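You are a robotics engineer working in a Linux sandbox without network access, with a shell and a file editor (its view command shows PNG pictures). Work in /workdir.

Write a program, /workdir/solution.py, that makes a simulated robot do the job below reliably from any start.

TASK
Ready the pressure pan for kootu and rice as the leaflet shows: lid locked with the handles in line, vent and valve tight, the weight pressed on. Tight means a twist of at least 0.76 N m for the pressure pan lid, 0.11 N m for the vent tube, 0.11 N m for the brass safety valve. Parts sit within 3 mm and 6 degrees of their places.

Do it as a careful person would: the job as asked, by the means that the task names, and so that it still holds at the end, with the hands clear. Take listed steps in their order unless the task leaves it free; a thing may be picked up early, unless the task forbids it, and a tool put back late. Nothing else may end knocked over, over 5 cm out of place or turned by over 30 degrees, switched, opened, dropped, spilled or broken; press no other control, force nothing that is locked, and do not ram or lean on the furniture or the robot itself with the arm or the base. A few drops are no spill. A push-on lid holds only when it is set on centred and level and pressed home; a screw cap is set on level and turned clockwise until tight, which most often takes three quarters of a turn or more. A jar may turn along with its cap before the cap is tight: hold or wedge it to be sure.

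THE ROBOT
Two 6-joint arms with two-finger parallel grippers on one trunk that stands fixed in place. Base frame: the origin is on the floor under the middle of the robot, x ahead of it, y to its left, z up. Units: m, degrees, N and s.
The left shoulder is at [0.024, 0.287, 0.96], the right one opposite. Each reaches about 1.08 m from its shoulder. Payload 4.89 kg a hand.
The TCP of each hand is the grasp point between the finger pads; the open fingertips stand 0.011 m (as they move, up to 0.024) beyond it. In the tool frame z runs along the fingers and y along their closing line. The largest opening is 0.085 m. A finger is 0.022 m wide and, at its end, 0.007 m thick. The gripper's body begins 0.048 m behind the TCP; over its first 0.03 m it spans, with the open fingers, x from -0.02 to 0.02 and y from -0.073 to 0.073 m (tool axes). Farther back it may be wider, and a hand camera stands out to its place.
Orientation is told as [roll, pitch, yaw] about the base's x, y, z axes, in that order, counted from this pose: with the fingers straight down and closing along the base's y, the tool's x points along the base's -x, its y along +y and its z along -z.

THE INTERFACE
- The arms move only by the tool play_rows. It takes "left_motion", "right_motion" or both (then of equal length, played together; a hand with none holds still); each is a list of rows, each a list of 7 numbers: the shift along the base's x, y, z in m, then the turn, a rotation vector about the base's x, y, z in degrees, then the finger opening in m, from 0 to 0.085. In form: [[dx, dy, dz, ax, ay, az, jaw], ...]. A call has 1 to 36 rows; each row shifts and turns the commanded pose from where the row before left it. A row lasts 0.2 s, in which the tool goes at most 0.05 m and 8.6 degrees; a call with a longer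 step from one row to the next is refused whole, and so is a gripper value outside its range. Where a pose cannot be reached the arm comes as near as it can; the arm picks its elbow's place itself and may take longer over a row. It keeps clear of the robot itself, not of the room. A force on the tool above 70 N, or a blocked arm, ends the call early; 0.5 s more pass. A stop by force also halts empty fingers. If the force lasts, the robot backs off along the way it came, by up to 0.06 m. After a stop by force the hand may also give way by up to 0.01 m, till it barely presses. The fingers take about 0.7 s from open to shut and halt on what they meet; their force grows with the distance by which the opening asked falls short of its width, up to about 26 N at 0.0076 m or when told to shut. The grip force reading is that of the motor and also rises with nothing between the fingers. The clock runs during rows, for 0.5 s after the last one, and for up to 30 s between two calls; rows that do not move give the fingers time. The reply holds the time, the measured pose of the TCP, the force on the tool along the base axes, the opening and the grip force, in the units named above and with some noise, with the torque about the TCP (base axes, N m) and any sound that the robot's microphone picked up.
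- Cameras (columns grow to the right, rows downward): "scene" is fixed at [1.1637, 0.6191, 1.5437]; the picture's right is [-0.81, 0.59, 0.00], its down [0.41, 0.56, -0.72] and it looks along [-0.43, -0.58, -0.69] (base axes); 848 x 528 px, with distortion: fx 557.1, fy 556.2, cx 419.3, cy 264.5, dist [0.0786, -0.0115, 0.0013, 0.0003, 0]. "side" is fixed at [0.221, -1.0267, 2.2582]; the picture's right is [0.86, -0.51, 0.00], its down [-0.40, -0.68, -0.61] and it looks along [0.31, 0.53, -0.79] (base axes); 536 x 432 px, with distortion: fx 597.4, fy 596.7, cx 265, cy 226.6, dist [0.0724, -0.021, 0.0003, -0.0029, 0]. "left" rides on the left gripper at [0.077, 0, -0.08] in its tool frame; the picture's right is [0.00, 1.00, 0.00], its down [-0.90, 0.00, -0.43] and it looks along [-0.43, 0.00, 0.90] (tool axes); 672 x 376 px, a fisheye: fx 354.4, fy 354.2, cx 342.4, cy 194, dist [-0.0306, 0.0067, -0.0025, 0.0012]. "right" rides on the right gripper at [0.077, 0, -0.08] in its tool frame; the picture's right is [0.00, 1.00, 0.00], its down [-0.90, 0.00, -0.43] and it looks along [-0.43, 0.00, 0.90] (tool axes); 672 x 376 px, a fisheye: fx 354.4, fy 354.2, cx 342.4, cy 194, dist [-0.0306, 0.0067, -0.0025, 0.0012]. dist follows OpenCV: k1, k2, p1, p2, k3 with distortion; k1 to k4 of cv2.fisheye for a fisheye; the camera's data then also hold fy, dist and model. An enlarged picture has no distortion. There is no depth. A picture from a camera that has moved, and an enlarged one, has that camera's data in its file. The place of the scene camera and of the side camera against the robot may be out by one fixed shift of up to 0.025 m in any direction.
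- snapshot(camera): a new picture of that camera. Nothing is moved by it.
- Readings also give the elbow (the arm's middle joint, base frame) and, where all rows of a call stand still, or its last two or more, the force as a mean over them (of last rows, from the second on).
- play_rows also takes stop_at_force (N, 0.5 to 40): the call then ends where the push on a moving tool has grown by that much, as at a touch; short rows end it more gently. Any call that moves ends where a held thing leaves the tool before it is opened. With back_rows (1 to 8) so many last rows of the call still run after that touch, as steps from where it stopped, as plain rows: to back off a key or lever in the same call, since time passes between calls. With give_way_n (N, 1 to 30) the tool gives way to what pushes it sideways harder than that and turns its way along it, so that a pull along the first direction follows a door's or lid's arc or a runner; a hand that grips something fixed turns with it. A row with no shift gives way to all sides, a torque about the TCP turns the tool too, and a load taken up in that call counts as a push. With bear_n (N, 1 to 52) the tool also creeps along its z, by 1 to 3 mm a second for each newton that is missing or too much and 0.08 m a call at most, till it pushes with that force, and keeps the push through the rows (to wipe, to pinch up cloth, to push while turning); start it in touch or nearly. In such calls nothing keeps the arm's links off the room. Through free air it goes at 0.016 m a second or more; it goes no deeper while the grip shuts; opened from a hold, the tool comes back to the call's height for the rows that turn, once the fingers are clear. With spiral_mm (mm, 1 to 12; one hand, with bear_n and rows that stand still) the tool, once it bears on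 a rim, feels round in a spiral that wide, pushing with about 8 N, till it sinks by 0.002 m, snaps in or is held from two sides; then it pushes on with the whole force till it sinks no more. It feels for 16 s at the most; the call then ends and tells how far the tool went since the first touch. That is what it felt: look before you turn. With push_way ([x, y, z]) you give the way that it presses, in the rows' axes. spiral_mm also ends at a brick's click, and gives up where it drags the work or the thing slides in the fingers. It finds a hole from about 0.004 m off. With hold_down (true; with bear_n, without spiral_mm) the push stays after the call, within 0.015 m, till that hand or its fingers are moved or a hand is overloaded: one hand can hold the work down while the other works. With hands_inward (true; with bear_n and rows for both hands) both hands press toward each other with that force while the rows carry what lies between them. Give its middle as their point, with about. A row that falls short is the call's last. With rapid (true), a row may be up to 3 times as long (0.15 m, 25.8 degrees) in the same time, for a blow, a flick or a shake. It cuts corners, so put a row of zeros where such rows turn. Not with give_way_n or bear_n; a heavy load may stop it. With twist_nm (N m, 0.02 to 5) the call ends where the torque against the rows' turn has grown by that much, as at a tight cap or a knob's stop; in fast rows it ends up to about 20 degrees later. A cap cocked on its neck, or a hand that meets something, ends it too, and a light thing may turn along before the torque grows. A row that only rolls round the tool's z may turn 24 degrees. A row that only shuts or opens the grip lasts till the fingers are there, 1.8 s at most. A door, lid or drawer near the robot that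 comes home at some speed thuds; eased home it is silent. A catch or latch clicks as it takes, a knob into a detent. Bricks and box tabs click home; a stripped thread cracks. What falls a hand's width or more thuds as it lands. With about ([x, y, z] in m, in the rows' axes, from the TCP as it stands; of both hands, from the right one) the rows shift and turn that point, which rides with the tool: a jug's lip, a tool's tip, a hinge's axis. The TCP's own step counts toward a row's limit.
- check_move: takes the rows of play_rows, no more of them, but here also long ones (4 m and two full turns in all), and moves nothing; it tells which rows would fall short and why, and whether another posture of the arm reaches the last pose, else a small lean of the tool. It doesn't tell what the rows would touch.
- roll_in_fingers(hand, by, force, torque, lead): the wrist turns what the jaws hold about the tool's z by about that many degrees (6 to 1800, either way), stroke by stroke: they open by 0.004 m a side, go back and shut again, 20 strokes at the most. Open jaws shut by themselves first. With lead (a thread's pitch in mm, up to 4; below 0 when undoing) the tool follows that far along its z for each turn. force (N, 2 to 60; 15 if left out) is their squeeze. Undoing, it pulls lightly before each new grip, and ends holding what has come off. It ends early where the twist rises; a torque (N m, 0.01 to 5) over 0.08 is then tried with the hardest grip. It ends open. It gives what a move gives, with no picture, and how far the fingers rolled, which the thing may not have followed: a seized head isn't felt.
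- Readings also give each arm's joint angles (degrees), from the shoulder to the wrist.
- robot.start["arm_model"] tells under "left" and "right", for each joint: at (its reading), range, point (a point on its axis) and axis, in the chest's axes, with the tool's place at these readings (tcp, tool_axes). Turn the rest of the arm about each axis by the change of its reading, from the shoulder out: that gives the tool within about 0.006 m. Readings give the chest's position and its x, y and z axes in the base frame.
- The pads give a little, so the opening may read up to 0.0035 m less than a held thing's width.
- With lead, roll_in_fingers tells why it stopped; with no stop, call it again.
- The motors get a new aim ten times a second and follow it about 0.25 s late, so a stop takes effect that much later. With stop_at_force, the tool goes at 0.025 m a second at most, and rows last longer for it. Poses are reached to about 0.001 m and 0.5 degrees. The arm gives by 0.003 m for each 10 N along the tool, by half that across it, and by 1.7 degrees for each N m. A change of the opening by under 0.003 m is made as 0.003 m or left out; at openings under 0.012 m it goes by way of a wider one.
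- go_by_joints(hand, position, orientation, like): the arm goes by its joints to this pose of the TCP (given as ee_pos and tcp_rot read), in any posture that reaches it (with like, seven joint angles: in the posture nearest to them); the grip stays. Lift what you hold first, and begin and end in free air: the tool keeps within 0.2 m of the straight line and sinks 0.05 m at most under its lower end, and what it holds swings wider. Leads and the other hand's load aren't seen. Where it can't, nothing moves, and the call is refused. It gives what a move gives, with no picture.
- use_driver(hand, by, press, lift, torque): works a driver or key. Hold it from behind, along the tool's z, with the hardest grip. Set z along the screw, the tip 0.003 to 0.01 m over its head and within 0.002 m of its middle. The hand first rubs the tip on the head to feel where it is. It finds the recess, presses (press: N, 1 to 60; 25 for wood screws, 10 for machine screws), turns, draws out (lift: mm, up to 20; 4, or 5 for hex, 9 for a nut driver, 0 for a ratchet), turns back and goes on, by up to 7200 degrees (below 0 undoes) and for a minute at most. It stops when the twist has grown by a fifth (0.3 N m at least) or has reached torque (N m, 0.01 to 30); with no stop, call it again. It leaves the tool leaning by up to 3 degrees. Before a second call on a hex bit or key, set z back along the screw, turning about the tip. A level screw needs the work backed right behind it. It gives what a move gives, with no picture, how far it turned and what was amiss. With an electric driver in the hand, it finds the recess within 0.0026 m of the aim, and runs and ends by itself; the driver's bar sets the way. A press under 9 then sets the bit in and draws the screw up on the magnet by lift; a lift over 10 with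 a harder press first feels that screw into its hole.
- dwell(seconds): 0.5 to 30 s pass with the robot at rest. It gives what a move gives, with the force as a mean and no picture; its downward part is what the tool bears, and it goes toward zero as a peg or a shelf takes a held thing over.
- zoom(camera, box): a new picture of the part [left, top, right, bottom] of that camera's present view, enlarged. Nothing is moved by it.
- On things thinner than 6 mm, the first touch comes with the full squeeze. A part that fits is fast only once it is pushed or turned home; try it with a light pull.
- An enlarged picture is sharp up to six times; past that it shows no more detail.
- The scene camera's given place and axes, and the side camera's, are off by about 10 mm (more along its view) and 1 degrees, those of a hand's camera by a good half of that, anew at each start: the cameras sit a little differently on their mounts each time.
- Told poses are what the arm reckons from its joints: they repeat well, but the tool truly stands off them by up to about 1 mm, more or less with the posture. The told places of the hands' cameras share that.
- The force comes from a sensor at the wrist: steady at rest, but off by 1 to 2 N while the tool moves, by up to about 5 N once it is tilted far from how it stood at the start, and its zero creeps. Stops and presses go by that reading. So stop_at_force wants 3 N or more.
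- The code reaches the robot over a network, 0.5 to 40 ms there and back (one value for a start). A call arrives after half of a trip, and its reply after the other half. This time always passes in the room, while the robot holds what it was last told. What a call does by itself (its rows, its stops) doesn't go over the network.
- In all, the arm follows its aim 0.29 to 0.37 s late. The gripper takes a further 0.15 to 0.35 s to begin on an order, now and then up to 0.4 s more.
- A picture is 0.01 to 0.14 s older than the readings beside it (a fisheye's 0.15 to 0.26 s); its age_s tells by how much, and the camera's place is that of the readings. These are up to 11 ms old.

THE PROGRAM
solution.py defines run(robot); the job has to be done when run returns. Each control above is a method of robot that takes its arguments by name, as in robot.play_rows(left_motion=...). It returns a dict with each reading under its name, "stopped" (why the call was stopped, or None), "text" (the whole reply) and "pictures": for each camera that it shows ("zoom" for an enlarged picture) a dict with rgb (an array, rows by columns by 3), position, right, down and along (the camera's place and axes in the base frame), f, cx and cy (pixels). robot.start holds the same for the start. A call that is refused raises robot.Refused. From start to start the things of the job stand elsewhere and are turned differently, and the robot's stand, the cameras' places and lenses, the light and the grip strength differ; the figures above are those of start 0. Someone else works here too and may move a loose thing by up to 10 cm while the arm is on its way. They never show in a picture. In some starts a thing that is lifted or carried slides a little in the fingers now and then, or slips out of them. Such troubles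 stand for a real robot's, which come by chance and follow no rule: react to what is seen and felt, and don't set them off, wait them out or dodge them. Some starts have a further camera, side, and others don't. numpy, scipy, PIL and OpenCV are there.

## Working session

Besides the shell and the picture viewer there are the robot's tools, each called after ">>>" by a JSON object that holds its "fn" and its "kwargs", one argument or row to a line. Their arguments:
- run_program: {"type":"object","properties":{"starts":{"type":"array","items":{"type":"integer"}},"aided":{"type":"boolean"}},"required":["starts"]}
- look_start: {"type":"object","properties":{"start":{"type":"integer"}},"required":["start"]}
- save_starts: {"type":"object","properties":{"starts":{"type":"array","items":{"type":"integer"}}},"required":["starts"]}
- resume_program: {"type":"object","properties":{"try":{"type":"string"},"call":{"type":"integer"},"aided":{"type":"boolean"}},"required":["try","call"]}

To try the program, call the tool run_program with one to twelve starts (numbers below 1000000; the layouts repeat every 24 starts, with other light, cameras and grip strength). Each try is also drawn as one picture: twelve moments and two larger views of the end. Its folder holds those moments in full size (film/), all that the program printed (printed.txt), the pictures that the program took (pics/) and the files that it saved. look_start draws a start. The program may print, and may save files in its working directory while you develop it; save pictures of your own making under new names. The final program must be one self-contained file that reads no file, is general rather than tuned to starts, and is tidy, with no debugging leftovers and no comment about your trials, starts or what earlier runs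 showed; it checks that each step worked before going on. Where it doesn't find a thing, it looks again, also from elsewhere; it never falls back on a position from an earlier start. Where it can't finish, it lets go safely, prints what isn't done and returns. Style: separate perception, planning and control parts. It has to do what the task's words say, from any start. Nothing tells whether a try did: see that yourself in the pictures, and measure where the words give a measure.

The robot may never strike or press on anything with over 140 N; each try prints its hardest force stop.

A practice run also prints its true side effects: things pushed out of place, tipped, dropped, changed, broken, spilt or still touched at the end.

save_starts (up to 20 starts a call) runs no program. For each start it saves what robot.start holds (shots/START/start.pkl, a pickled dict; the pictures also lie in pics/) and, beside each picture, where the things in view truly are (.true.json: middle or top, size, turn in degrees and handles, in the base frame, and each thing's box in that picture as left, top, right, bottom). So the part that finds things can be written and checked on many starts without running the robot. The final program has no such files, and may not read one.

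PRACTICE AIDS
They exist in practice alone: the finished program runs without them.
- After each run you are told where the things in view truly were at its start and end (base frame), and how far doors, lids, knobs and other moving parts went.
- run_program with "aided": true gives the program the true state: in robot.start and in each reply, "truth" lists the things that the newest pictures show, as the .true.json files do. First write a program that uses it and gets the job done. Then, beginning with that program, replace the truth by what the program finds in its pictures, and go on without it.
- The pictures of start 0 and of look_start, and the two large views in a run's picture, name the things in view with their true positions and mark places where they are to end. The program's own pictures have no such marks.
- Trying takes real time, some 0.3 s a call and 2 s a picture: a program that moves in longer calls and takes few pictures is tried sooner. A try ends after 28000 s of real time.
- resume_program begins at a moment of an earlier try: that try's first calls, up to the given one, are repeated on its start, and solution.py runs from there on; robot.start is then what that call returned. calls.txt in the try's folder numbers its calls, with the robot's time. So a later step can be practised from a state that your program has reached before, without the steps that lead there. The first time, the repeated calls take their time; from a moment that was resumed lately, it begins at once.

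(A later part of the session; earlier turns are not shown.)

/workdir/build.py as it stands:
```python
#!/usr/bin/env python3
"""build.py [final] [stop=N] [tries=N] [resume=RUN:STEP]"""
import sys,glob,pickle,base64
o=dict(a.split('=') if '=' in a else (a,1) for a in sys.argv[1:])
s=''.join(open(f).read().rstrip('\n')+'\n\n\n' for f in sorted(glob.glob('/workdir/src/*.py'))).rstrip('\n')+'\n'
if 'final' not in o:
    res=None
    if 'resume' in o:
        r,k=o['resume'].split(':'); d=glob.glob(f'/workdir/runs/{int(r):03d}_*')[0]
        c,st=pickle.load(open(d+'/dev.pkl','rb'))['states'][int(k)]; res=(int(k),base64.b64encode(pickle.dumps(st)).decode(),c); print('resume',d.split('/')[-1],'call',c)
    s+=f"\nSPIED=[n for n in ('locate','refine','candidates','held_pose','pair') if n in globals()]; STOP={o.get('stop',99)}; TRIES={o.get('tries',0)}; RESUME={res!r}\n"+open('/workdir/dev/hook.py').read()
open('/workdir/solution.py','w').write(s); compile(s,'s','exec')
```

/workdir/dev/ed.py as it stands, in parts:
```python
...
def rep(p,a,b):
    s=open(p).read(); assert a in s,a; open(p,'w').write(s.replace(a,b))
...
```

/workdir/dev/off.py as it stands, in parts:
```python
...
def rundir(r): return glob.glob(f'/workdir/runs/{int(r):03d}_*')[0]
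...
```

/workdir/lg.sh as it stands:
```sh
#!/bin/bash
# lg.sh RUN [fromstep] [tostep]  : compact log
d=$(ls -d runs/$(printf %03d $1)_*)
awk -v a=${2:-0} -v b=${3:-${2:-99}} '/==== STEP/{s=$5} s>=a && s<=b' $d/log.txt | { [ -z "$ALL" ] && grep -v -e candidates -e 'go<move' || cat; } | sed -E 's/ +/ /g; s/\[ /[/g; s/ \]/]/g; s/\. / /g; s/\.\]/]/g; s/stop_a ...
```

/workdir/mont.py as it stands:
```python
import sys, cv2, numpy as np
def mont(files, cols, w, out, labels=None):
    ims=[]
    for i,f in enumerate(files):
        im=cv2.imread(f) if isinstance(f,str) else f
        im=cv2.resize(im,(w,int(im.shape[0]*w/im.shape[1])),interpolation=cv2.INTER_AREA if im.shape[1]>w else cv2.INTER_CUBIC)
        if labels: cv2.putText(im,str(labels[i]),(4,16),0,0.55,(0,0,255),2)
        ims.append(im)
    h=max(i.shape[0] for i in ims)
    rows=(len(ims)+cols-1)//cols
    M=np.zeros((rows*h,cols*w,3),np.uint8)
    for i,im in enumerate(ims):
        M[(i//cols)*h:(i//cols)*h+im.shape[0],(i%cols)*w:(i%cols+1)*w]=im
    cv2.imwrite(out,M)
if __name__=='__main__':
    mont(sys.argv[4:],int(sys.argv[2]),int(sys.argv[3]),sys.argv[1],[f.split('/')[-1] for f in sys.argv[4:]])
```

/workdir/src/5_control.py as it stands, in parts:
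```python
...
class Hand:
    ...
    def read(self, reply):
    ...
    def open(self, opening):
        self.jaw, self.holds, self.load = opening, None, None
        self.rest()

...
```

```bash
cd /workdir && cat src/6_task.py
```

```text
# ======================================================================================
# The job
# ======================================================================================

LOOSE_THINGS = {"right": (TRIVET, RICE, CABBAGE, COVER),
                "left": (LID, RED_WASHER, VENT, BLACK_WASHER, VALVE, WEIGHT)}
LOOKOUTS = {"right": ((0.68, -0.24, 1.08), (0.68, -0.44, 1.05), (0.62, -0.05, 1.08), (0.56, -0.3, 1.05)),
            "left": ((0.66, 0.32, 1.02), (0.66, 0.50, 1.02), (0.66, 0.14, 1.02), (0.55, 0.32, 1.02),
                     (0.80, 0.36, 1.02))}
PARKED = {"right": hand_pose((0.48, -0.40, 1.08)), "left": hand_pose((0.48, 0.42, 1.08))}
# distance (as a share of the usual one), yaw, slant, ahead, aside
CALIBRATION_VIEWS = ((1, 0, 0, 17, 0), (1, 85, 0, 12, 0), (1.5, 30, 0, 17, 20), (1, 0, 28, 17, 0),
                     (1.5, -30, 0, 32, -10), (1, -85, 0, 12, 0))
LID_TWIST = 1.3                   # N m, against the 0.76 asked for
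NUT_TWIST = 0.2                   # N m, against the 0.11 asked for
RICE_LEAN = 12.0
WORK_YAW = 55.0                   # the left hand's yaw over the lid


def is_small(shape):
    return shape.radius < 0.03


class Job:
    def __init__(self, robot):
        self.robot = robot
        self.left, self.right = Hand(robot, "left"), Hand(robot, "right")
        self.known = {}           # where each thing was last seen
        self.placed = set()
        self.home = None          # where the pan stood before it was drawn near

    def steps(self):
        return [("the right hand's camera checked", self.right, lambda: self.get_ready(self.right, TRIVET)),
                ("the pan drawn within reach", self.right, self.draw_pan),
                ("the trivet in the pan", self.right, self.put_trivet),
                ("the rice pan on the trivet", self.right, self.put_rice),
                ("the cabbage pan on the rice pan", self.right, self.put_cabbage),
                ("the cover on the cabbage pan", self.right, self.put_cover),
                ("the left hand's camera checked", self.left, lambda: self.get_ready(self.left, RED_WASHER)),
                ("the pan held by its handle", self.right, self.hold_pan),
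                ("the lid set on", self.left, self.put_lid),
                ("the lid locked", self.left, self.lock_lid),
                ("the red washer on its stud", self.left, lambda: self.put_washer(RED_WASHER, VENT_STUD)),
                ("the vent tube tight", self.left, lambda: self.screw_on(VENT, VENT_STUD, 1.25)),
                ("the black washer on its stud", self.left, lambda: self.put_washer(BLACK_WASHER, VALVE_STUD)),
                ("the safety valve tight", self.left, lambda: self.screw_on(VALVE, VALVE_STUD, 1.25)),
                ("the weight pressed on", self.left, self.put_weight),
                ("the pan back in its place", self.right, self.return_pan)]

    # ---- moving and looking ----------------------------------------------------------

    def obstacles(self, but=None):
        return np.vstack([np.zeros((0, 4))] + [columns(shape, pose) for shape, pose in self.known.items()
                                                if shape is not but])

    def move(self, hand, goal, jaw=None, but=None):
        """Take a hand to a pose, over whatever lies between."""
        hand.jaw = hand.jaw if jaw is None else jaw
        hand.go(*route(hand.side, hand.pose, hand.wound, goal, hand.hull(), self.obstacles(but)))

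    def move_near(self, hand, goal):
        """Take a hand to a pose for looking, or as near to it as is clear and within reach."""
        hand.jaw = hand.jaw if hand.holds else 0.085
        for _ in range(2):
            goal = within_reach(hand.side, clear_above(goal, hand.hull(), self.obstacles()), 0.012)
        self.move(hand, goal)

    def view_of(self, hand, shape, pose, yaw=0.0, margin=0.012):
        """An enlarged view of a thing from nearly straight above."""
        middle = pose @ shape.pivot
        distance, ahead = (0.165, 5) if is_small(shape) else (0.10 + 1.7 * shape.radius, 21)
        self.move_near(hand, viewing_pose(middle, distance, yaw, ahead=ahead))
        return hand.look(middle, shape.radius + margin)

    def survey(self, hand, lookout, wanted):
        """Note where the loose things of a hand's side lie; gives the candidates for one of them."""
        self.move_near(hand, hand_pose(lookout))
        view, found = hand.look(), []
        for shape in dict.fromkeys((*LOOSE_THINGS[hand.side], PAN, wanted)):
            if shape is wanted or not (shape in self.known or shape is hand.holds):
                fits = candidates(view, shape, shape.rest_z)
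                if fits and fits[0].merit > (0.35 if shape in self.known else 0.2):
                    self.known[shape] = fits[0].pose.at_height(shape.rest_z)
                if shape is wanted:
                    found = [fit.pose.at_height(shape.rest_z) for fit in fits if fit.merit > 0.15]
        return found

    def guesses(self, hand, shape):
        if shape in self.known:
            yield self.known[shape]
        for lookout in LOOKOUTS[hand.side]:
            yield from self.survey(hand, lookout, shape)[:2]

    def find(self, hand, shape):
        """A close view of a thing and its pose in it; the thing is searched for where need be."""
        for guess in self.guesses(hand, shape):
            yaw = 0.0
            if shape in GRIPS:
                guess = best_turn(hand.side, shape, guess, self.obstacles(shape))
                yaw = upright(guess @ GRIPS[shape].tool).yaw
            view = self.view_of(hand, shape, guess, yaw, 0.02)
            fit = locate(view, shape, guess, 0.018, 30 if is_small(shape) else 6,
                         RESTING if hand.calibrated else ASKEW)
            if fit.good:
                self.known[shape] = fit.pose
                return view, fit.pose
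        raise Trouble(f"the {shape.name} was not found")

    def get_ready(self, hand, shape):
        """Learn how a hand's camera sits on its mount, from views of one thing."""
        other = self.left if hand is self.right else self.right
        if not other.holds:
            self.move(other, PARKED[other.side])
        _, pose = self.find(hand, shape)
        middle, sightings = pose.at_height(shape.rest_z) @ shape.pivot, []
        for share, *angles in CALIBRATION_VIEWS:
            self.move_near(hand, viewing_pose(middle, share * (0.15 + shape.radius), *angles))
            view = hand.look(middle, shape.radius + 0.025)
            fit = locate(view, shape, pose, 0.028, 0, ASKEW)
            if fit.good:
                sightings.append((view, fit))
        if len(sightings) < len(CALIBRATION_VIEWS) - 1:
            raise Trouble(f"the {shape.name} was not seen well enough")
        correction, pose, misfit = calibrate(sightings, shape)
        if misfit > 0.0006:
            raise Trouble(f"the views of the {shape.name} do not agree")
        hand.correction, hand.calibrated, self.known[shape] = correction, True, pose

    # ---- picking and carrying --------------------------------------------------------

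    def pick(self, hand, shape):
        if hand.holds is shape:
            return
        grip = GRIPS[shape]
        above, pose = self.find(hand, shape)
        pose = best_turn(hand.side, shape, pose, self.obstacles(shape))
        self.move(hand, (pose @ grip.tool).raised(grip.hover), grip.opening, but=shape)
        near = self.look_at_grip(hand, shape, pose)
        pose = refine([above, near], shape, pose, UPRIGHT, 0.0012 / near.pixel_size(pose.p)).pose
        if not Fit(shape, pose, [near]).good:
            raise Trouble(f"the {shape.name} is no longer where it was seen")
        tool = level_pose(pose.p, pose.yaw) @ grip.tool
        if hand.lower_to(tool):
            raise Trouble(f"the fingers met something on the way to the {shape.name}")
        hand.shut(shape, pose, grip.width)
        hand.load.p[1] = grip.tool.inverse().p[1]       # the closing fingers centre it
        del self.known[shape]
        hand.go(within_reach(hand.side, hand.pose.raised(0.025)), stride=0.012)

    @staticmethod
    def look_at_grip(hand, shape, pose):
        if is_small(shape):
            return hand.look(pose @ shape.pivot, 0.012 + max(shape.radius, 0.45 * shape.height))
        return hand.look()

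    def see_load(self, hand, view):
        """Measure how the held thing sits in the fingers, and leave it out of later fits in that view."""
        shape, expected = hand.holds, hand.pose @ hand.load
        fit = held_pose(view, shape, expected, hand.pose @ GRIPS[shape].pinch)
        if not fit.good:
            raise Trouble(f"the {shape.name} is not seen in the fingers")
        hand.load = hand.pose.inverse() @ fit.pose
        view.block(shape, fit.pose)

    # ---- the pan and what goes into it -----------------------------------------------

    def hold_pan(self):
        hand = self.right
        if hand.holds is PAN:
            return
        _, pan = self.find(hand, PAN)
        tool = pan @ PAN_HANDLE_TOOL
        self.move(hand, tool.raised(0.06), 0.06)
        if hand.lower_to(tool, 6):
            raise Trouble("the fingers met something on the way to the pan's handle")
        hand.shut(PAN, pan, PAN_HANDLE_WIDTH)
        self.placed.add(PAN)

    def slide_pan(self, goal):
        """Slide the held pan over the table, and let go of it."""
        hand = self.right
        hand.go(hand.pose.shifted((goal.p - (hand.pose @ hand.load).p) * [1, 1, 0]), stride=0.012)
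        self.known[PAN] = (hand.pose @ hand.load).at_height(TABLE_Z)
        self.let_go_of_pan()

    def let_go_of_pan(self):
        hand = self.right
        hand.open(0.06)
        hand.go(hand.pose.raised(0.09))
        self.placed.discard(PAN)

    def draw_pan(self):
        hand = self.right
        _, pan = self.find(hand, PAN)
        self.home = self.home or pan
        self.move_near(hand, viewing_pose(pan.p - [0.17, 0, 0], 0.42, ahead=22))
        places = grid(pan.p[0] + np.arange(-0.42, 0.1, 0.004), pan.p[1] + span(0.26, 0.004), [TRAY_Z])
        goal = work_place(pan, places, *table_map(hand.look(), places))
        if apart(goal, pan) > 0.004:
            self.hold_pan()
            self.slide_pan(goal)
            self.find(hand, PAN)

    def return_pan(self):
        self.move(self.left, PARKED["left"], 0.085)
        self.slide_pan(self.home)
        self.move(self.right, PARKED["right"], 0.085)

    def seat_in_pan(self, height):
        """The pose, gripped side toward the handle, of a thing that rests in the pan."""
        return self.known[PAN] @ level_pose(self.stack + UP * height, 180)

    def over_pan(self, shape, height):
        """Bring a thing over the pan's mouth and measure both; gives the thing's seat."""
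        hand = self.right
        self.pick(hand, shape)
        self.move(hand, self.seat_in_pan(PAN.height + 0.014) @ hand.load.inverse())
        view = hand.look()
        self.see_load(hand, view)
        fit = locate(view, PAN, self.known[PAN], 0.006, 2)
        if not fit.good:
            raise Trouble("the pan is no longer where it was seen")
        self.known[PAN] = fit.pose
        return self.seat_in_pan(height)

    def set_down(self, hand, seat, slack=0.003):
        """Lower the held thing onto its seat, and make sure that it got there."""
        tool = seat @ hand.load.inverse()
        hand.go(tool.at_height(hand.pose.p[2]))
        if not hand.lower_to(tool.raised(0.009), 5):
            hand.lower_to(tool.raised(-0.002), 4, 0.0015)
        if hand.pose.p[2] > tool.p[2] + slack:
            raise Trouble(f"the {hand.holds.name} caught on its way down")

    def leave(self, hand, seat):
        shape = hand.holds
        hand.open(GRIPS[shape].release)
        self.known[shape] = seat
        self.placed.add(shape)

    def check_in_pan(self, shape, seat):
        """Make sure that a thing sits level and at its depth in the pan; gives its pose there."""
        hand = self.right
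        view = self.view_of(hand, PAN, self.known[PAN])
        pan, fit = locate(view, PAN, self.known[PAN], 0.006, 2), locate(view, shape, seat, 0.006, 4, LOOSE)
        self.known[PAN], self.known[shape] = pan.pose, fit.pose
        return pan.pose.inverse() @ fit.pose

    def put_in_pan(self, shape, height):
        hand = self.right
        seat = self.over_pan(shape, height)
        self.set_down(hand, seat)
        self.leave(hand, seat)
        hand.go(hand.pose.at_height(TABLE_Z + 0.16), stride=0.015)
        return self.check_in_pan(shape, seat)

    def put_trivet(self):
        self.stack = np.zeros(3)
        self.stack = self.put_in_pan(TRIVET, 0.005).p * [1, 1, 0]

    def put_rice(self):
        """The hand is too wide to follow the rice pan straight down: its far side is set down first."""
        hand = self.right
        seat = self.over_pan(RICE, 0.011)
        aim = seat @ Pose([0, -0.0015, 0])
        leaning = aim.turned(turn(-RICE_LEAN * aim.R[:, 0]), aim @ vec(0, 0.062, 0))
        tool = leaning @ hand.load.inverse()
        hand.go(tool.raised(PAN.height))
        if not hand.lower_to(tool.raised(0.009), 5):
            hand.lower_to(tool, 3, 0.0015)
        hand.rest(4)
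        self.leave(hand, seat)
        hand.go(hand.pose @ Pose(-UP * 0.02), hand.pose.at_height(TABLE_Z + 0.16), stride=0.015)
        self.stack = self.check_in_pan(RICE, seat).p * [1, 1, 0]

    def put_cabbage(self):
        self.stack = self.put_in_pan(CABBAGE, 0.051).p * [1, 1, 0]

    def put_cover(self):
        self.put_in_pan(COVER, 0.090)

    # ---- the lid ---------------------------------------------------------------------

    def put_lid(self):
        hand = self.left
        if hand.holds is not LID:
            self.find(hand, PAN)
        self.pick(hand, LID)
        seat = self.known[PAN] @ level_pose(UP * LID_FOOT, 30)
        self.move(hand, seat.raised(0.022) @ hand.load.inverse())
        self.see_load(hand, hand.look())
        self.set_down(hand, seat)
        hand.swivel(seat.p, -10, bear_n=10)
        self.leave(hand, hand.pose @ hand.load)
        hand.go(hand.pose.raised(0.03))

    def see_lid(self, yaw=0.0):
        hand = self.left
        fit = locate(self.view_of(hand, LID, self.known[LID], yaw), LID, self.known[LID], 0.006, 8, UPRIGHT)
        if not fit.good:
            raise Trouble("the lid is not seen on the pan")
        self.known[LID] = fit.pose
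        return fit.pose

    def lock_lid(self):
        hand, grip = self.left, LID_HANDLE_GRIP
        lid = self.see_lid().at_height(TABLE_Z + LID_FOOT)
        tool = level_pose(lid.p, lid.yaw) @ grip.tool
        self.move(hand, tool.raised(grip.hover), grip.opening)
        if hand.lower_to(tool):
            raise Trouble("the fingers met something on the way to the lid's handle")
        hand.rest(3)
        free_force, turned = hand.force, 0.0
        hand.shut(LID, lid, grip.width)
        hand.swivel(lid.p, -max(0.0, wrap(lid.yaw - self.known[PAN].yaw) - 2))
        twists = [0.0]
        while np.mean(twists[-2:]) < LID_TWIST:
            if twists[-1] < LID_TWIST:
                turned += 0.6
                if turned > 9 or hand.swivel(lid.p, -0.6):
                    raise Trouble("the lid does not come tight")
            else:
                hand.rest(3)
            twists.append(hand.twist_about(lid.p, free_force))
        self.known[LID] = hand.pose @ hand.load
        hand.open(grip.release)
        hand.go(hand.pose.raised(grip.hover))
        lid = self.see_lid(WORK_YAW)
        if abs(wrap(lid.yaw - self.known[PAN].yaw)) > 4.5:
            raise Trouble("the handles are not in line")

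    # ---- the fittings on the lid -----------------------------------------------------

    def measure(self, shape, guess):
        """The pose of a fitting on the lid, from two views with the empty left hand."""
        hand = self.left
        above = self.view_of(hand, shape, guess, WORK_YAW)
        first = locate(above, shape, guess, 0.005, 30)
        middle = first.pose @ shape.pivot
        self.move_near(hand, viewing_pose(middle, 0.165, WORK_YAW, ahead=33))
        aslant = self.look_at_grip(hand, shape, first.pose)
        fit = refine([above, aslant], shape, first.pose, UPRIGHT, 0.001 / aslant.pixel_size(middle))
        if not fit.good:
            raise Trouble(f"the {shape.name} is not seen on the lid")
        return level_pose(fit.pose.p, WORK_YAW)

    def over_fitting(self, shape, top):
        """Bring a small part right above the top of a stud or tube; gives the tool's height there."""
        hand = self.left
        self.pick(hand, shape)
        self.move(hand, top.raised(0.018) @ hand.load.inverse())
        self.see_load(hand, self.look_at_grip(hand, shape, hand.pose @ hand.load))
        tool = hand.pose.shifted(top.p - (hand.pose @ hand.load).p)
        hand.go(tool.raised(0.003), stride=0.01)
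        hand.settle(tool)
        return tool.p[2]

    def put_washer(self, washer, stud):
        hand = self.left
        if hand.holds is not washer:
            guess = self.known[LID].at_height(TABLE_Z + LID_FOOT) @ Pose(SEATS[stud])
            self.known[stud] = self.measure(stud, guess)
        seat = self.known[stud]
        z = self.over_fitting(washer, seat.raised(stud.height))
        hand.lower_to(z - 0.008, 3, 0.001)
        if hand.pose.p[2] > z - 0.003:
            raise Trouble(f"the {washer.name} caught on the stud")
        self.leave(hand, seat)
        hand.go(hand.pose.raised(0.03))
        fit = locate(self.view_of(hand, washer, seat, WORK_YAW), washer, seat, 0.004, 0, LOOSE)
        if not fit.good or apart(fit.pose, seat) > 0.002:
            raise Trouble(f"the {washer.name} does not lie around its stud")

    def screw_on(self, nut, stud, lead):
        hand, seat = self.left, self.known[stud]
        z = self.over_fitting(nut, seat.raised(stud.height))
        hand.lower_to(z - 0.008, 4, 0.001)
        if hand.pose.p[2] > z - 0.0025:
            hand.rest(5, bear_n=6, spiral_mm=2)
        if hand.pose.p[2] > z - 0.0025:
            raise Trouble(f"the {nut.name} does not go onto its stud")
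        self.leave(hand, seat.raised(0.002))
        hand.settle(seat)
        reply = hand.call("roll_in_fingers", hand=hand.side, by=1800, force=30, torque=NUT_TWIST, lead=lead)
        hand.go(hand.pose.raised(nut.height + 0.01))
        if "torque" not in str(reply["stopped"]):
            raise Trouble(f"the {nut.name} does not come tight")

    def put_weight(self):
        hand = self.left
        if hand.holds is not WEIGHT:
            self.known[VENT] = self.measure(VENT, self.known[VENT])
        top = self.known[VENT].raised(VENT.height)
        z = self.over_fitting(WEIGHT, top)
        hand.lower_to(z - 0.03, 4, 0.002)
        if hand.pose.p[2] > z - 0.005:
            hand.rest(5, bear_n=6, spiral_mm=2)
        if hand.pose.p[2] > z - 0.005:
            raise Trouble("the weight does not go onto the vent tube")
        weight = hand.pose @ hand.load
        self.leave(hand, weight)
        above = hand.pose.at_height(weight.p[2] + WEIGHT.height + fingertip(0) + 0.004)
        hand.go(above)
        hand.open(0.0)
        hand.lower_to(above.p[2] - 0.01, 4, 0.002)
        for push in (10, 20, 30, 40, 50):
            hand.rest(6, bear_n=push)
        hand.go(hand.pose.raised(0.03))

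    # ---- when a step fails -----------------------------------------------------------

    def recover(self, hand):
        """Get a hand clear after a mishap, so that the step can be tried afresh."""
        if not hand.holds:
            hand.open(min(0.085, max(hand.width + 0.012, hand.jaw)))
        if hand.holds is not PAN:
            hand.go(within_reach(hand.side, hand.pose.raised(0.04)), stride=0.015)

    def attempt(self, hand, step, tries=4):
        for left in reversed(range(tries)):
            try:
                return step()
            except Trouble as trouble:
                print(f"Trouble: {trouble}.")
                self.recover(hand)
                if not left:
                    raise


def run(robot):
    job = Job(robot)
    steps = job.steps()
    for done, (_, hand, step) in enumerate(steps):
        try:
            job.attempt(hand, step)
        except (Trouble, robot.Refused) as trouble:
            print(f"Stopped, since {trouble}. Not done: {'; '.join(s[0] for s in steps[done:])}.")
            return
    print("The pressure pan is ready.")
```

```bash
cd /workdir; cat dev/off.py dev/ed.py; ls dev runs/015_start4
```

```text
"""offline tools: from off import *; F=load(run); views(F[i]); overlay(...)"""
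import pickle,glob,sys,time
sys.path.insert(0,'/workdir')
from mont import mont
exec(''.join(open(f).read() for f in sorted(glob.glob('/workdir/src/[1234]_*.py'))))
np.set_printoptions(precision=2,suppress=True,linewidth=200)
def rundir(r): return glob.glob(f'/workdir/runs/{int(r):03d}_*')[0]
def load(r):
    d=rundir(r); F=pickle.load(open(d+'/dev.pkl','rb'))['fits']
    for i,f in enumerate(F):
        f['dir']=d; f['id']=f'{int(r)}#{i}'
        for k in ('guess','pose','truth'): f[k]=f[k] and Pose(*f[k])
    return F
def shape_of(f): return globals()[f['shape']]
import json
_J={}
def picfile(d,pic):
    key=lambda c: np.r_[np.array(c['position'])*1000,np.array(c['right'])*100,c['f'],c['cx'],c['cy']]
    if d not in _J:
        fs=sorted(x for x in glob.glob(d+'/pics/*.json') if 'true' not in x); _J[d]=(fs,np.array([key(json.load(open(x))) for x in fs]))
    fs,K=_J[d]; e=norm(K-key(pic)); ok=[x[:-4]+'png' for x,q in zip(fs,e) if q<e.min()+1e-6]
    return ([x for x in ok if pic.get('file','?') in x] or ok)[-1]
def views(f):
    out=[]
    for v in f['views']:
        pic=dict(v['pic']); pic['rgb']=cv2.imread(picfile(f['dir'],pic))[:,:,::-1].copy()
        w=View(pic,Pose([0,0,0]),Pose(*v['tool']),v['opening']); w.camera=Pose(*v['camera'])
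        w.blocked=np.unpackbits(v['blocked'])[:w.blocked.size].reshape(w.blocked.shape); out.append(w)
    return out
def overlay(v,shape,pose,scale=2,crop=True,gamma=0.75):
    im=cv2.resize(v.picture['rgb'][:,:,::-1],None,fx=scale,fy=scale,interpolation=cv2.INTER_CUBIC)
    im=(255*(im/255.)**gamma).astype(np.uint8)
    P,T,_=v.outline(shape,pose)
    if not len(P): return im
    slack=0.9+0.00012/v.pixel_size(pose.p); _,o,s=v.edge_offsets(P,T,slack); uv=(v.project(P)+.5)*scale-.5
    for q,ok in zip(uv,(abs(o)<slack)&(s>0.9)): cv2.circle(im,tuple(int(round(x*4)) for x in q),6,(0,255,0) if ok else (0,0,255),-1,cv2.LINE_AA,2)
    if crop:
        c=(uv.max(0)+uv.min(0))/2; h=(uv.max(0)-uv.min(0)).max()/2*1.15+10
        im=im[max(0,int(c[1]-h)):int(c[1]+h),max(0,int(c[0]-h)):int(c[0]+h)]
    return im
if __name__=='__main__':
    cols,w=int(sys.argv[1]),int(sys.argv[2]); ims=[];L=[]
    for a in sys.argv[3:]:
        r,ids=a.split(':'); F=load(r)
        for i in ids.split(','):
            f=F[int(i)]
            for v in views(f)[-2:]: ims.append(overlay(v,shape_of(f),f['pose'])); L.append(f"{f['id']} {f['shape']} {f['e']:.2f}")
    mont(ims,cols,w,'/workdir/tmp/a.png',L)
def sub(p,a,b,new):
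    s=open(p).read(); i=s.index(a); j=s.index(b,i+1) if b else len(s); open(p,'w').write(s[:i]+new+s[j:])
def rep(p,a,b):
    s=open(p).read(); assert a in s,a; open(p,'w').write(s.replace(a,b))
G,S,P,PL,C,T=['/workdir/src/'+x+'.py' for x in ('1_geometry','2_shapes','3_perception','4_planning','5_control','6_task')]
H='/workdir/dev/hook.py'
dev:
base.py
cal1.py
cal2.py
calL.npy
calR.npy
ed.py
hook.py
off.py
t1.py
vw.py
x1.py
x2.py
x3.py
x4.py
x5.py
x6.py
x7.py

runs/015_start4:
calls.txt
dev.pkl
film
film.png
log.txt
pics
printed.txt
solution.py
```

```bash
cd /workdir && cat > /tmp/e.py <<'E'
exec(open('dev/ed.py').read())
rep('dev/off.py',"def rundir(r): return glob.glob(f'/workdir/runs/{int(r):03d}_*')[0]","def rundir(r):\n    a,_,b=str(r).partition('.'); return sorted(glob.glob(f'/workdir/runs/{int(a):03d}_start{b or \"*\"}'))[0]")
rep('dev/off.py',"f'{int(r)}#{i}'","f'{r}#{i}'")
rep('build.py',"d=glob.glob(f'/workdir/runs/{int(r):03d}_*')[0]","a,_,b=r.partition('.'); d=sorted(glob.glob(f'/workdir/runs/{int(a):03d}_start{b or \"*\"}'))[0]")
rep('lg.sh','d=$(ls -d runs/$(printf %03d $1)_*)','a=${1%%.*}; b=${1#*.}; [ "$a" = "$1" ] && b="*"; d=$(ls -d runs/$(printf %03d $a)_start$b | head -1)')
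E
python3 /tmp/e.py; python3 --version; nproc; ALL=1 ./lg.sh 15.12 | cut -c1-170 | head -70
```

```text
Python 3.13.15
2
[0 0s] ==== STEP 0 the right hands camera checked
[1 2s] L go<move [480.4 420.5 1080.4] [0 0 0.1] w85.1 F [0.1 0.2 -0.4] 
[2 5s] R go<move [680 -239.7 1080] [0.1 0.1 0] w85.1 F [0.2 0 -0.6] 
[3 5s] #0 candidates TRIVET 001_right [706.9 -134.6 730.8] y-90.1 t0.1 e0.95 c0.93 dg [0 0 0] err [-0.1 -1.6 -13.2] -0.1 4.2s
[3 5s] #1 candidates TRIVET 001_right [1013 -357.3 744.7] y48.9 t0.0 e0.13 c0.49 dg [0 0 0] err [306 -224.3 0.7] -41.1 4.2s
[3 5s] #2 candidates RICE 001_right [694.7 -329.2 737.9] y-0.0 t0.0 e0.66 c0.93 dg [0 0 0] err [-3.3 1.8 -6.1] 0.0 2.1s
[3 5s] #3 candidates RICE 001_right [699.2 -151.3 740.7] y-0.0 t0.0 e0.42 c0.74 dg [0 0 0] err [1.2 179.7 -3.3] -0.0 2.1s
[3 5s] #4 candidates CABBAGE 001_right [872.5 -154.1 736.5] y0.0 t0.1 e0.69 c0.66 dg [0 0 0] err [-7.5 -4.1 -7.5] 0.0 1.7s
[3 5s] #5 candidates CABBAGE 001_right [900.6 -155.4 742.7] y-0.0 t0.0 e0.22 c0.75 dg [0 0 0] err [20.6 -5.4 -1.3] 0.0 1.7s
[3 5s] #6 candidates COVER 001_right [868.4 -331.4 729.1] y-0.0 t0.1 e0.94 c0.92 dg [0 0 0] err [-2.6 -1.4 -14.9] -0.0 0.9s
[3 5s] #7 candidates COVER 001_right [960.8 -59.8 741.4] y-0.0 t0.1 e0.26 c0.91 dg [0 0 0] err [89.8 270.2 -2.6] -0.0 0.9s
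[3 5s] #8 candidates PAN 001_right [873.1 95.3 735.8] y-33.9 t0.2 e0.36 c0.85 dg [0 0 0] err [0.5 -13.6 -4.2] 147.1 5.4s
[3 5s] #9 candidates PAN 001_right [855.4 109.8 737.8] y-44.8 t0.1 e0.24 c0.79 dg [0 0 0] err [-17.1 1 -2.2] 136.2 5.4s
[4 19s] R go<move [706.9 -141.9 889] [-0.2 -0.1 90] w85.1 F [0.3 -0.1 -0.8] 
[5 19s] #10 locate TRIVET 002_zoom [705.1 -131.8 744.1] y95.0 t0.4 e0.16 c0.57 dg [-1.7 2.8 0.1] err [-1.9 1.2 0.1] 5.0 0.6s
[6 24s] R go<move [680.4 -439.2 1049.7] [0.2 0.3 0.1] w85.1 F [0.3 0 -0.7] 
[7 24s] #11 candidates TRIVET 003_right [707.2 -136.9 733.2] y-90.1 t0.1 e0.88 c0.64 dg [0 0 0] err [0.2 -3.9 -10.8] -0.1 2.3s
[7 24s] #12 candidates TRIVET 003_right [906.5 -136.5 743.2] y83.8 t0.1 e0.37 c0.44 dg [0 0 0] err [199.5 -3.5 -0.8] -6.2 2.3s
[8 31s] R go<move [707.1 -144.2 888.8] [0 -0.3 89.5] w85.1 F [0.1 -0.1 -0.8] 
[9 31s] #13 locate TRIVET 004_zoom [707.3 -134 742.7] y90.0 t0.7 e0.13 c0.61 dg [0.1 3 -1.3] err [0.3 -1 -1.3] -0.0 0.7s
[10 34s] R go<move [905.4 -142.8 889] [-0.1 0.1 84.1] w85.1 F [0 -0.2 -0.5] 
[11 34s] #14 locate TRIVET 005_zoom [891.4 -138 743.7] y82.4 t0.1 e0.24 c0.25 dg [-15.1 -1.5 -0.3] err [184.4 -5 -0.3] -7.6 0.7s
[12 40s] R go<move [619.9 -50.3 1079.9] [0 -0.2 -0.3] w85.1 F [0.6 -0.5 -0.7] 
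[13 40s] #15 candidates TRIVET 006_right [705.6 -133.8 729.8] y-89.9 t0.1 e0.95 c0.93 dg [0 0 0] err [-1.4 -0.8 -14.2] 0.1 2.7s
[13 40s] #16 candidates TRIVET 006_right [998.9 131.6 744] y-5.2 t0.0 e0.10 c0.78 dg [0 0 0] err [291.9 264.6 -0] 84.8 2.7s
[14 47s] R go<move [705.1 -127.7 889.2] [-0.2 0.1 -89.6] w85.1 F [0.5 -0.2 -0.8] 
[15 47s] #17 locate TRIVET 007_zoom [692.4 -138.5 743.1] y-92.5 t0.2 e0.13 c0.48 dg [-13.2 -4.8 -0.9] err [-14.6 -5.5 -0.9] -2.5 0.8s
[16 53s] R go<move [559.9 -300.1 1049.9] [0.1 0.1 0] w85.1 F [0 -0.1 -0.8] 
[17 53s] #18 candidates TRIVET 008_right [706.4 -135.7 730.4] y89.9 t0.1 e0.86 c0.93 dg [0 0 0] err [-0.6 -2.7 -13.6] -0.1 4.0s
[17 53s] #19 candidates TRIVET 008_right [905.7 -135.1 743.1] y-6.7 t0.0 e0.26 c0.67 dg [0 0 0] err [198.7 -2.1 -0.9] 83.3 4.0s
[18 60s] R go<move [706.6 -143 888.6] [0.1 -0.1 89.6] w85.1 F [0.6 -0.1 -0.7] 
[19 60s] #20 locate TRIVET 009_zoom [704.9 -132.2 742.6] y93.3 t0.7 e0.14 c0.59 dg [-1.5 3.4 -1.4] err [-2.1 0.8 -1.4] 3.3 0.8s
[20 65s] R go<move [898.3 -133.9 888.7] [0.1 0.1 -6.4] w85.1 F [0 -0.3 -0.6] 
[21 65s] #21 locate TRIVET 010_zoom [892.4 -142.4 743.9] y-8.6 t0.8 e0.21 c0.18 dg [-13.3 -7.3 -0.1] err [185.4 -9.4 -0.1] 81.4 0.7s
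[21 65s] !!! Trouble: the trivet was not found.
[22 66s] R open<recover [898.3 -133.9 888.8] [0.1 0 -6.4] w85.1 F [-0.1 -0.5 -0.6] 
[23 68s] R go<recover [898.3 -133.8 928.7] [0.1 0 -6.4] w85.1 F [0 -0.3 -1.2] 
[23 68s] !!! Stopped, since the trivet was not found Not done: the right hands camera checked; the pan drawn within reach; the trivet in the pan; the rice pan on the triv
```

```bash
cd /workdir && ./lg.sh 15.23 4 4 | cut -c1-220; tail -5 runs/015_start23/printed.txt; ls runs/015_start23/film
```

```text
[65 153s] ==== STEP 4 the cabbage pan on the rice pan
[67 157s] #32 locate CABBAGE 021_zoom [946.9 -188.4 744.3] y0.0 t0.1 e0.82 c0.72 dg [8.7 5.7 0.3] err [-0.1 -0.4 0.3] 0.0 0.4s
[69 160s] #33 refine CABBAGE 022_right [946.7 -188.5 744.5] y-15.0 t0.2 e0.75 c0.71 dg [-0.2 -0.1 0.2] err [-0.3 -0.5 0.5] -0.0 0.1s
[70 162s] R lower_to<pick {sf: 4.0} [929.3 -251.3 799.3] [-0.1 -0.3 -15] w21.9 F [0.3 0.7 0] 
[71 164s] R shut<pick [930.2 -251.1 799.4] [-0.1 -0.3 -14.9] w2.7 F [0.1 0.7 0.3] => CABBAGE[948 -189 744] y-91 t0
[72 166s] R go<pick [929.4 -251.2 824.8] [-0.4 0 -14.9] w3.3 F [0.2 0.6 -3.3] => CABBAGE[947 -190 766] y-91 t3
[73 168s] !!! Trouble: the cabbage pan slipped out of the fingers.
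[74 169s] R open<recover [929.5 -251.2 918.5] [0 0 -14.9] w12.0 F [0.3 0.7 -0.3] 
[75 171s] R go<recover [928.7 -251.1 958] [0 0 -14.9] w12.0 F [0 0.4 -0.6] 
[75 171s] !!! Stopped, since the cabbage pan slipped out of the fingers Not done: the cabbage pan on the rice pan; the cover on the cabbage pan; the left hands camera checked; the pan held by its handle; the lid set on; 
4@73: Trouble: the cabbage pan slipped out of the fingers.
4@75: Stopped, since the cabbage pan slipped out of the fingers. Not done: the cabbage pan on the rice pan; the cove | calls 75 pics 22 191s
00_0s.png
01_20s.png
02_37s.png
03_50s.png
04_66s.png
05_79s.png
06_98s.png
07_112s.png
08_126s.png
09_141s.png
10_157s.png
11_171s.png
```

```bash
cd /workdir && ALL=1 TQ=1 ./lg.sh 15.23 3 4 | grep -v candid | cut -c1-260; sed -n 70,76p runs/015_start23/calls.txt | cut -c1-300
```

```text
[47 114s] ==== STEP 3 the rice pan on the trivet
[48 119s] R go<move [760 -375.3 906.2] [0.1 0 0] w85.2 F [-0 0.4 0.2] T [-0.04, -0.01, 0.01] 
[49 119s] #26 locate RICE 017_zoom [766.3 -371 744.5] y0.0 t0.1 e0.75 c0.93 dg [6.7 5.3 0.5] err [0.3 -1 0.5] 0.0 0.4s
[50 122s] R go<move [766.1 -435.6 830.2] [0.1 0 0] w21.9 F [0.2 0.5 -0.1] T [-0.08, 0.04, 0.03] 
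[51 122s] #27 refine RICE 018_right [766.3 -371.1 744.5] y0.0 t0.2 e0.76 c0.93 dg [-0 -0.1 -0] err [0.3 -1.1 0.5] 0.0 0.1s
[52 124s] R lower_to<pick {sf: 4.0} [766 -435.8 799.8] [0.1 0 0] w21.9 F [0.3 0.7 0.7] T [-0.1, 0.05, 0.01] 
[53 126s] R shut<pick [765.9 -435.7 799.8] [0.1 0 0] w3.9 F [0.1 0.7 0.5] T [-0.1, 0.01, 0.0] => RICE[766 -371 744] y-89 t0
[54 128s] R go<pick [766.2 -435.8 824.6] [-0.3 0 0] w4.5 F [-0.1 0.3 -3.7] T [-0.24, 0.0, -0.01] => RICE[766 -373 764] y-89 t4
[55 134s] R go<move [814.1 -13.2 922.2] [0.9 0.1 -1.4] w4.5 F [0.1 0.3 -3.5] T [-0.24, 0.01, 0.01] => RICE[815 50 862] y-90 t4
[56 134s] #28 held_pose RICE 019_right [815.3 51.4 859.6] y-1.4 t1.0 e0.64 c0.90 dg [-0.6 -0.8 -8.2] err [0.3 1.4 -2.4] 0.0 0.9s
[56 134s] #29 locate PAN 019_right [816.7 51 741.2] y178.4 t0.1 e0.83 c0.47 dg [0 -0.5 -0.1] err [0.1 -0.8 1.2] -0.6 0.2s
[57 136s] R go<put_rice [815 -0.9 951] [-10.6 -0.6 -1.8] w4.5 F [0.2 0.5 -3.5] T [-0.34, 0.09, -0.04] => RICE[817 54 879] y-91 t15
[58 141s] R lower_to<put_rice {sf: 5} [814.9 0.3 848.3] [-10.6 -0.6 -1.8] w4.5 F [0.5 1.6 -3.7] T [-0.41, 0.09, 0.0] => RICE[817 55 776] y-91 t15
[59 144s] R lower_to<put_rice {sf: 3} [815 -0.9 839.1] [-10.6 -0.6 -1.8] w4.5 F [0.7 0.7 -3.5] T [-0.26, 0.12, -0.01] => RICE[817 54 767] y-91 t15
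[60 145s] R put_rice<attempt [814.9 -0.9 839] [-10.6 -0.6 -1.8] w4.5 F [0.7 0.9 -3.3] T [-0.3, 0.12, 0.0] 
[61 147s] R open<leave [814.5 -0.1 839.3] [-10.6 -0.6 -1.8] w12.9 F [0.6 1 -0.9] T [-0.12, 0.05, -0.01] => RICE[817 53 752] y-91 t0
[62 149s] R go<put_rice [814.8 -0.2 900.1] [-10.6 -0.6 -1.8] w12.9 F [0.4 1 -0.6] T [-0.23, 0.1, -0.04] 
[63 151s] R go<move [813.4 -1.4 983] [-10.5 -0.9 -1.7] w85.2 F [0.5 1.2 -0.6] T [-0.17, 0.07, -0.02] {right hand out of reach, approached as f: row 3 (row 3: joint 3 at its end (1 is at the shoulder); short by 0.017 m and 0.0 degrees)} 
[64 153s] R go<move [782.5 41.3 1021.4] [0.2 -0.3 -0.1] w85.2 F [0.1 0.8 -0.3] T [0.01, 0.03, 0.0] 
[65 153s] #30 locate PAN 020_zoom [816.7 51.5 741.3] y178.3 t0.1 e0.86 c0.49 dg [0 0.5 0.1] err [0.1 -0.4 1.3] -0.7 0.6s
[65 153s] #31 locate RICE 020_zoom [817.1 52.6 752] y-1.6 t0.3 e0.68 c0.92 dg [0.4 1.8 -0.2] err [0.1 -0.4 -0] 0.0 0.1s
[65 153s] ==== STEP 4 the cabbage pan on the rice pan
[66 157s] R go<move [925.8 -197.5 905.7] [0 0.2 -0.1] w85.2 F [0.4 0.5 -0.3] T [-0.08, 0.03, 0.01] 
[67 157s] #32 locate CABBAGE 021_zoom [946.9 -188.4 744.3] y0.0 t0.1 e0.82 c0.72 dg [8.7 5.7 0.3] err [-0.1 -0.4 0.3] 0.0 0.4s
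[68 160s] R go<move [930.2 -250.8 830.1] [-0.1 -0.3 -15] w21.9 F [0.5 0.5 -0.2] T [-0.07, 0.04, 0.02] 
[69 160s] #33 refine CABBAGE 022_right [946.7 -188.5 744.5] y-15.0 t0.2 e0.75 c0.71 dg [-0.2 -0.1 0.2] err [-0.3 -0.5 0.5] -0.0 0.1s
[70 162s] R lower_to<pick {sf: 4.0} [929.3 -251.3 799.3] [-0.1 -0.3 -15] w21.9 F [0.3 0.7 0] T [-0.09, 0.04, 0.01] 
[71 164s] R shut<pick [930.2 -251.1 799.4] [-0.1 -0.3 -14.9] w2.7 F [0.1 0.7 0.3] T [-0.06, 0.06, 0.05] => CABBAGE[948 -189 744] y-91 t0
[72 166s] R go<pick [929.4 -251.2 824.8] [-0.4 0 -14.9] w3.3 F [0.2 0.6 -3.3] T [-0.22, 0.07, 0.01] => CABBAGE[947 -190 766] y-91 t3
[73 168s] R go<move [929.4 -251.2 918.5] [0 -0.1 -14.9] w0.0 F [0.4 0.4 -0.1] T [-0.05, 0.07, -0.01] {stopped: stopped in row 5 (right hand): the held thing left the tool; the commanded pose is now the measured one} => CABBAGE[949 -194 744] y-90 t0
[73 168s] !!! Trouble: the cabbage pan slipped out of the fingers.
[74 169s] R open<recover [929.5 -251.2 918.5] [0 0 -14.9] w12.0 F [0.3 0.7 -0.3] T [-0.11, 0.11, 0.0] 
[75 171s] R go<recover [928.7 -251.1 958] [0 0 -14.9] w12.0 F [0 0.4 -0.6] T [-0.1, 0.04, -0.01] 
[75 171s] !!! Stopped, since the cabbage pan slipped out of the fingers Not done: the cabbage pan on the rice pan; the cover on the cabbage pan; the left hands camera checked; the pan held by its handle; the lid set on; the lid locked; the red washer on its st
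70 162.3 s play_rows
71 164.0 s play_rows
72 165.9 s play_rows
73 167.6 s play_rows
74 168.9 s play_rows
75 170.8 s play_rows
```

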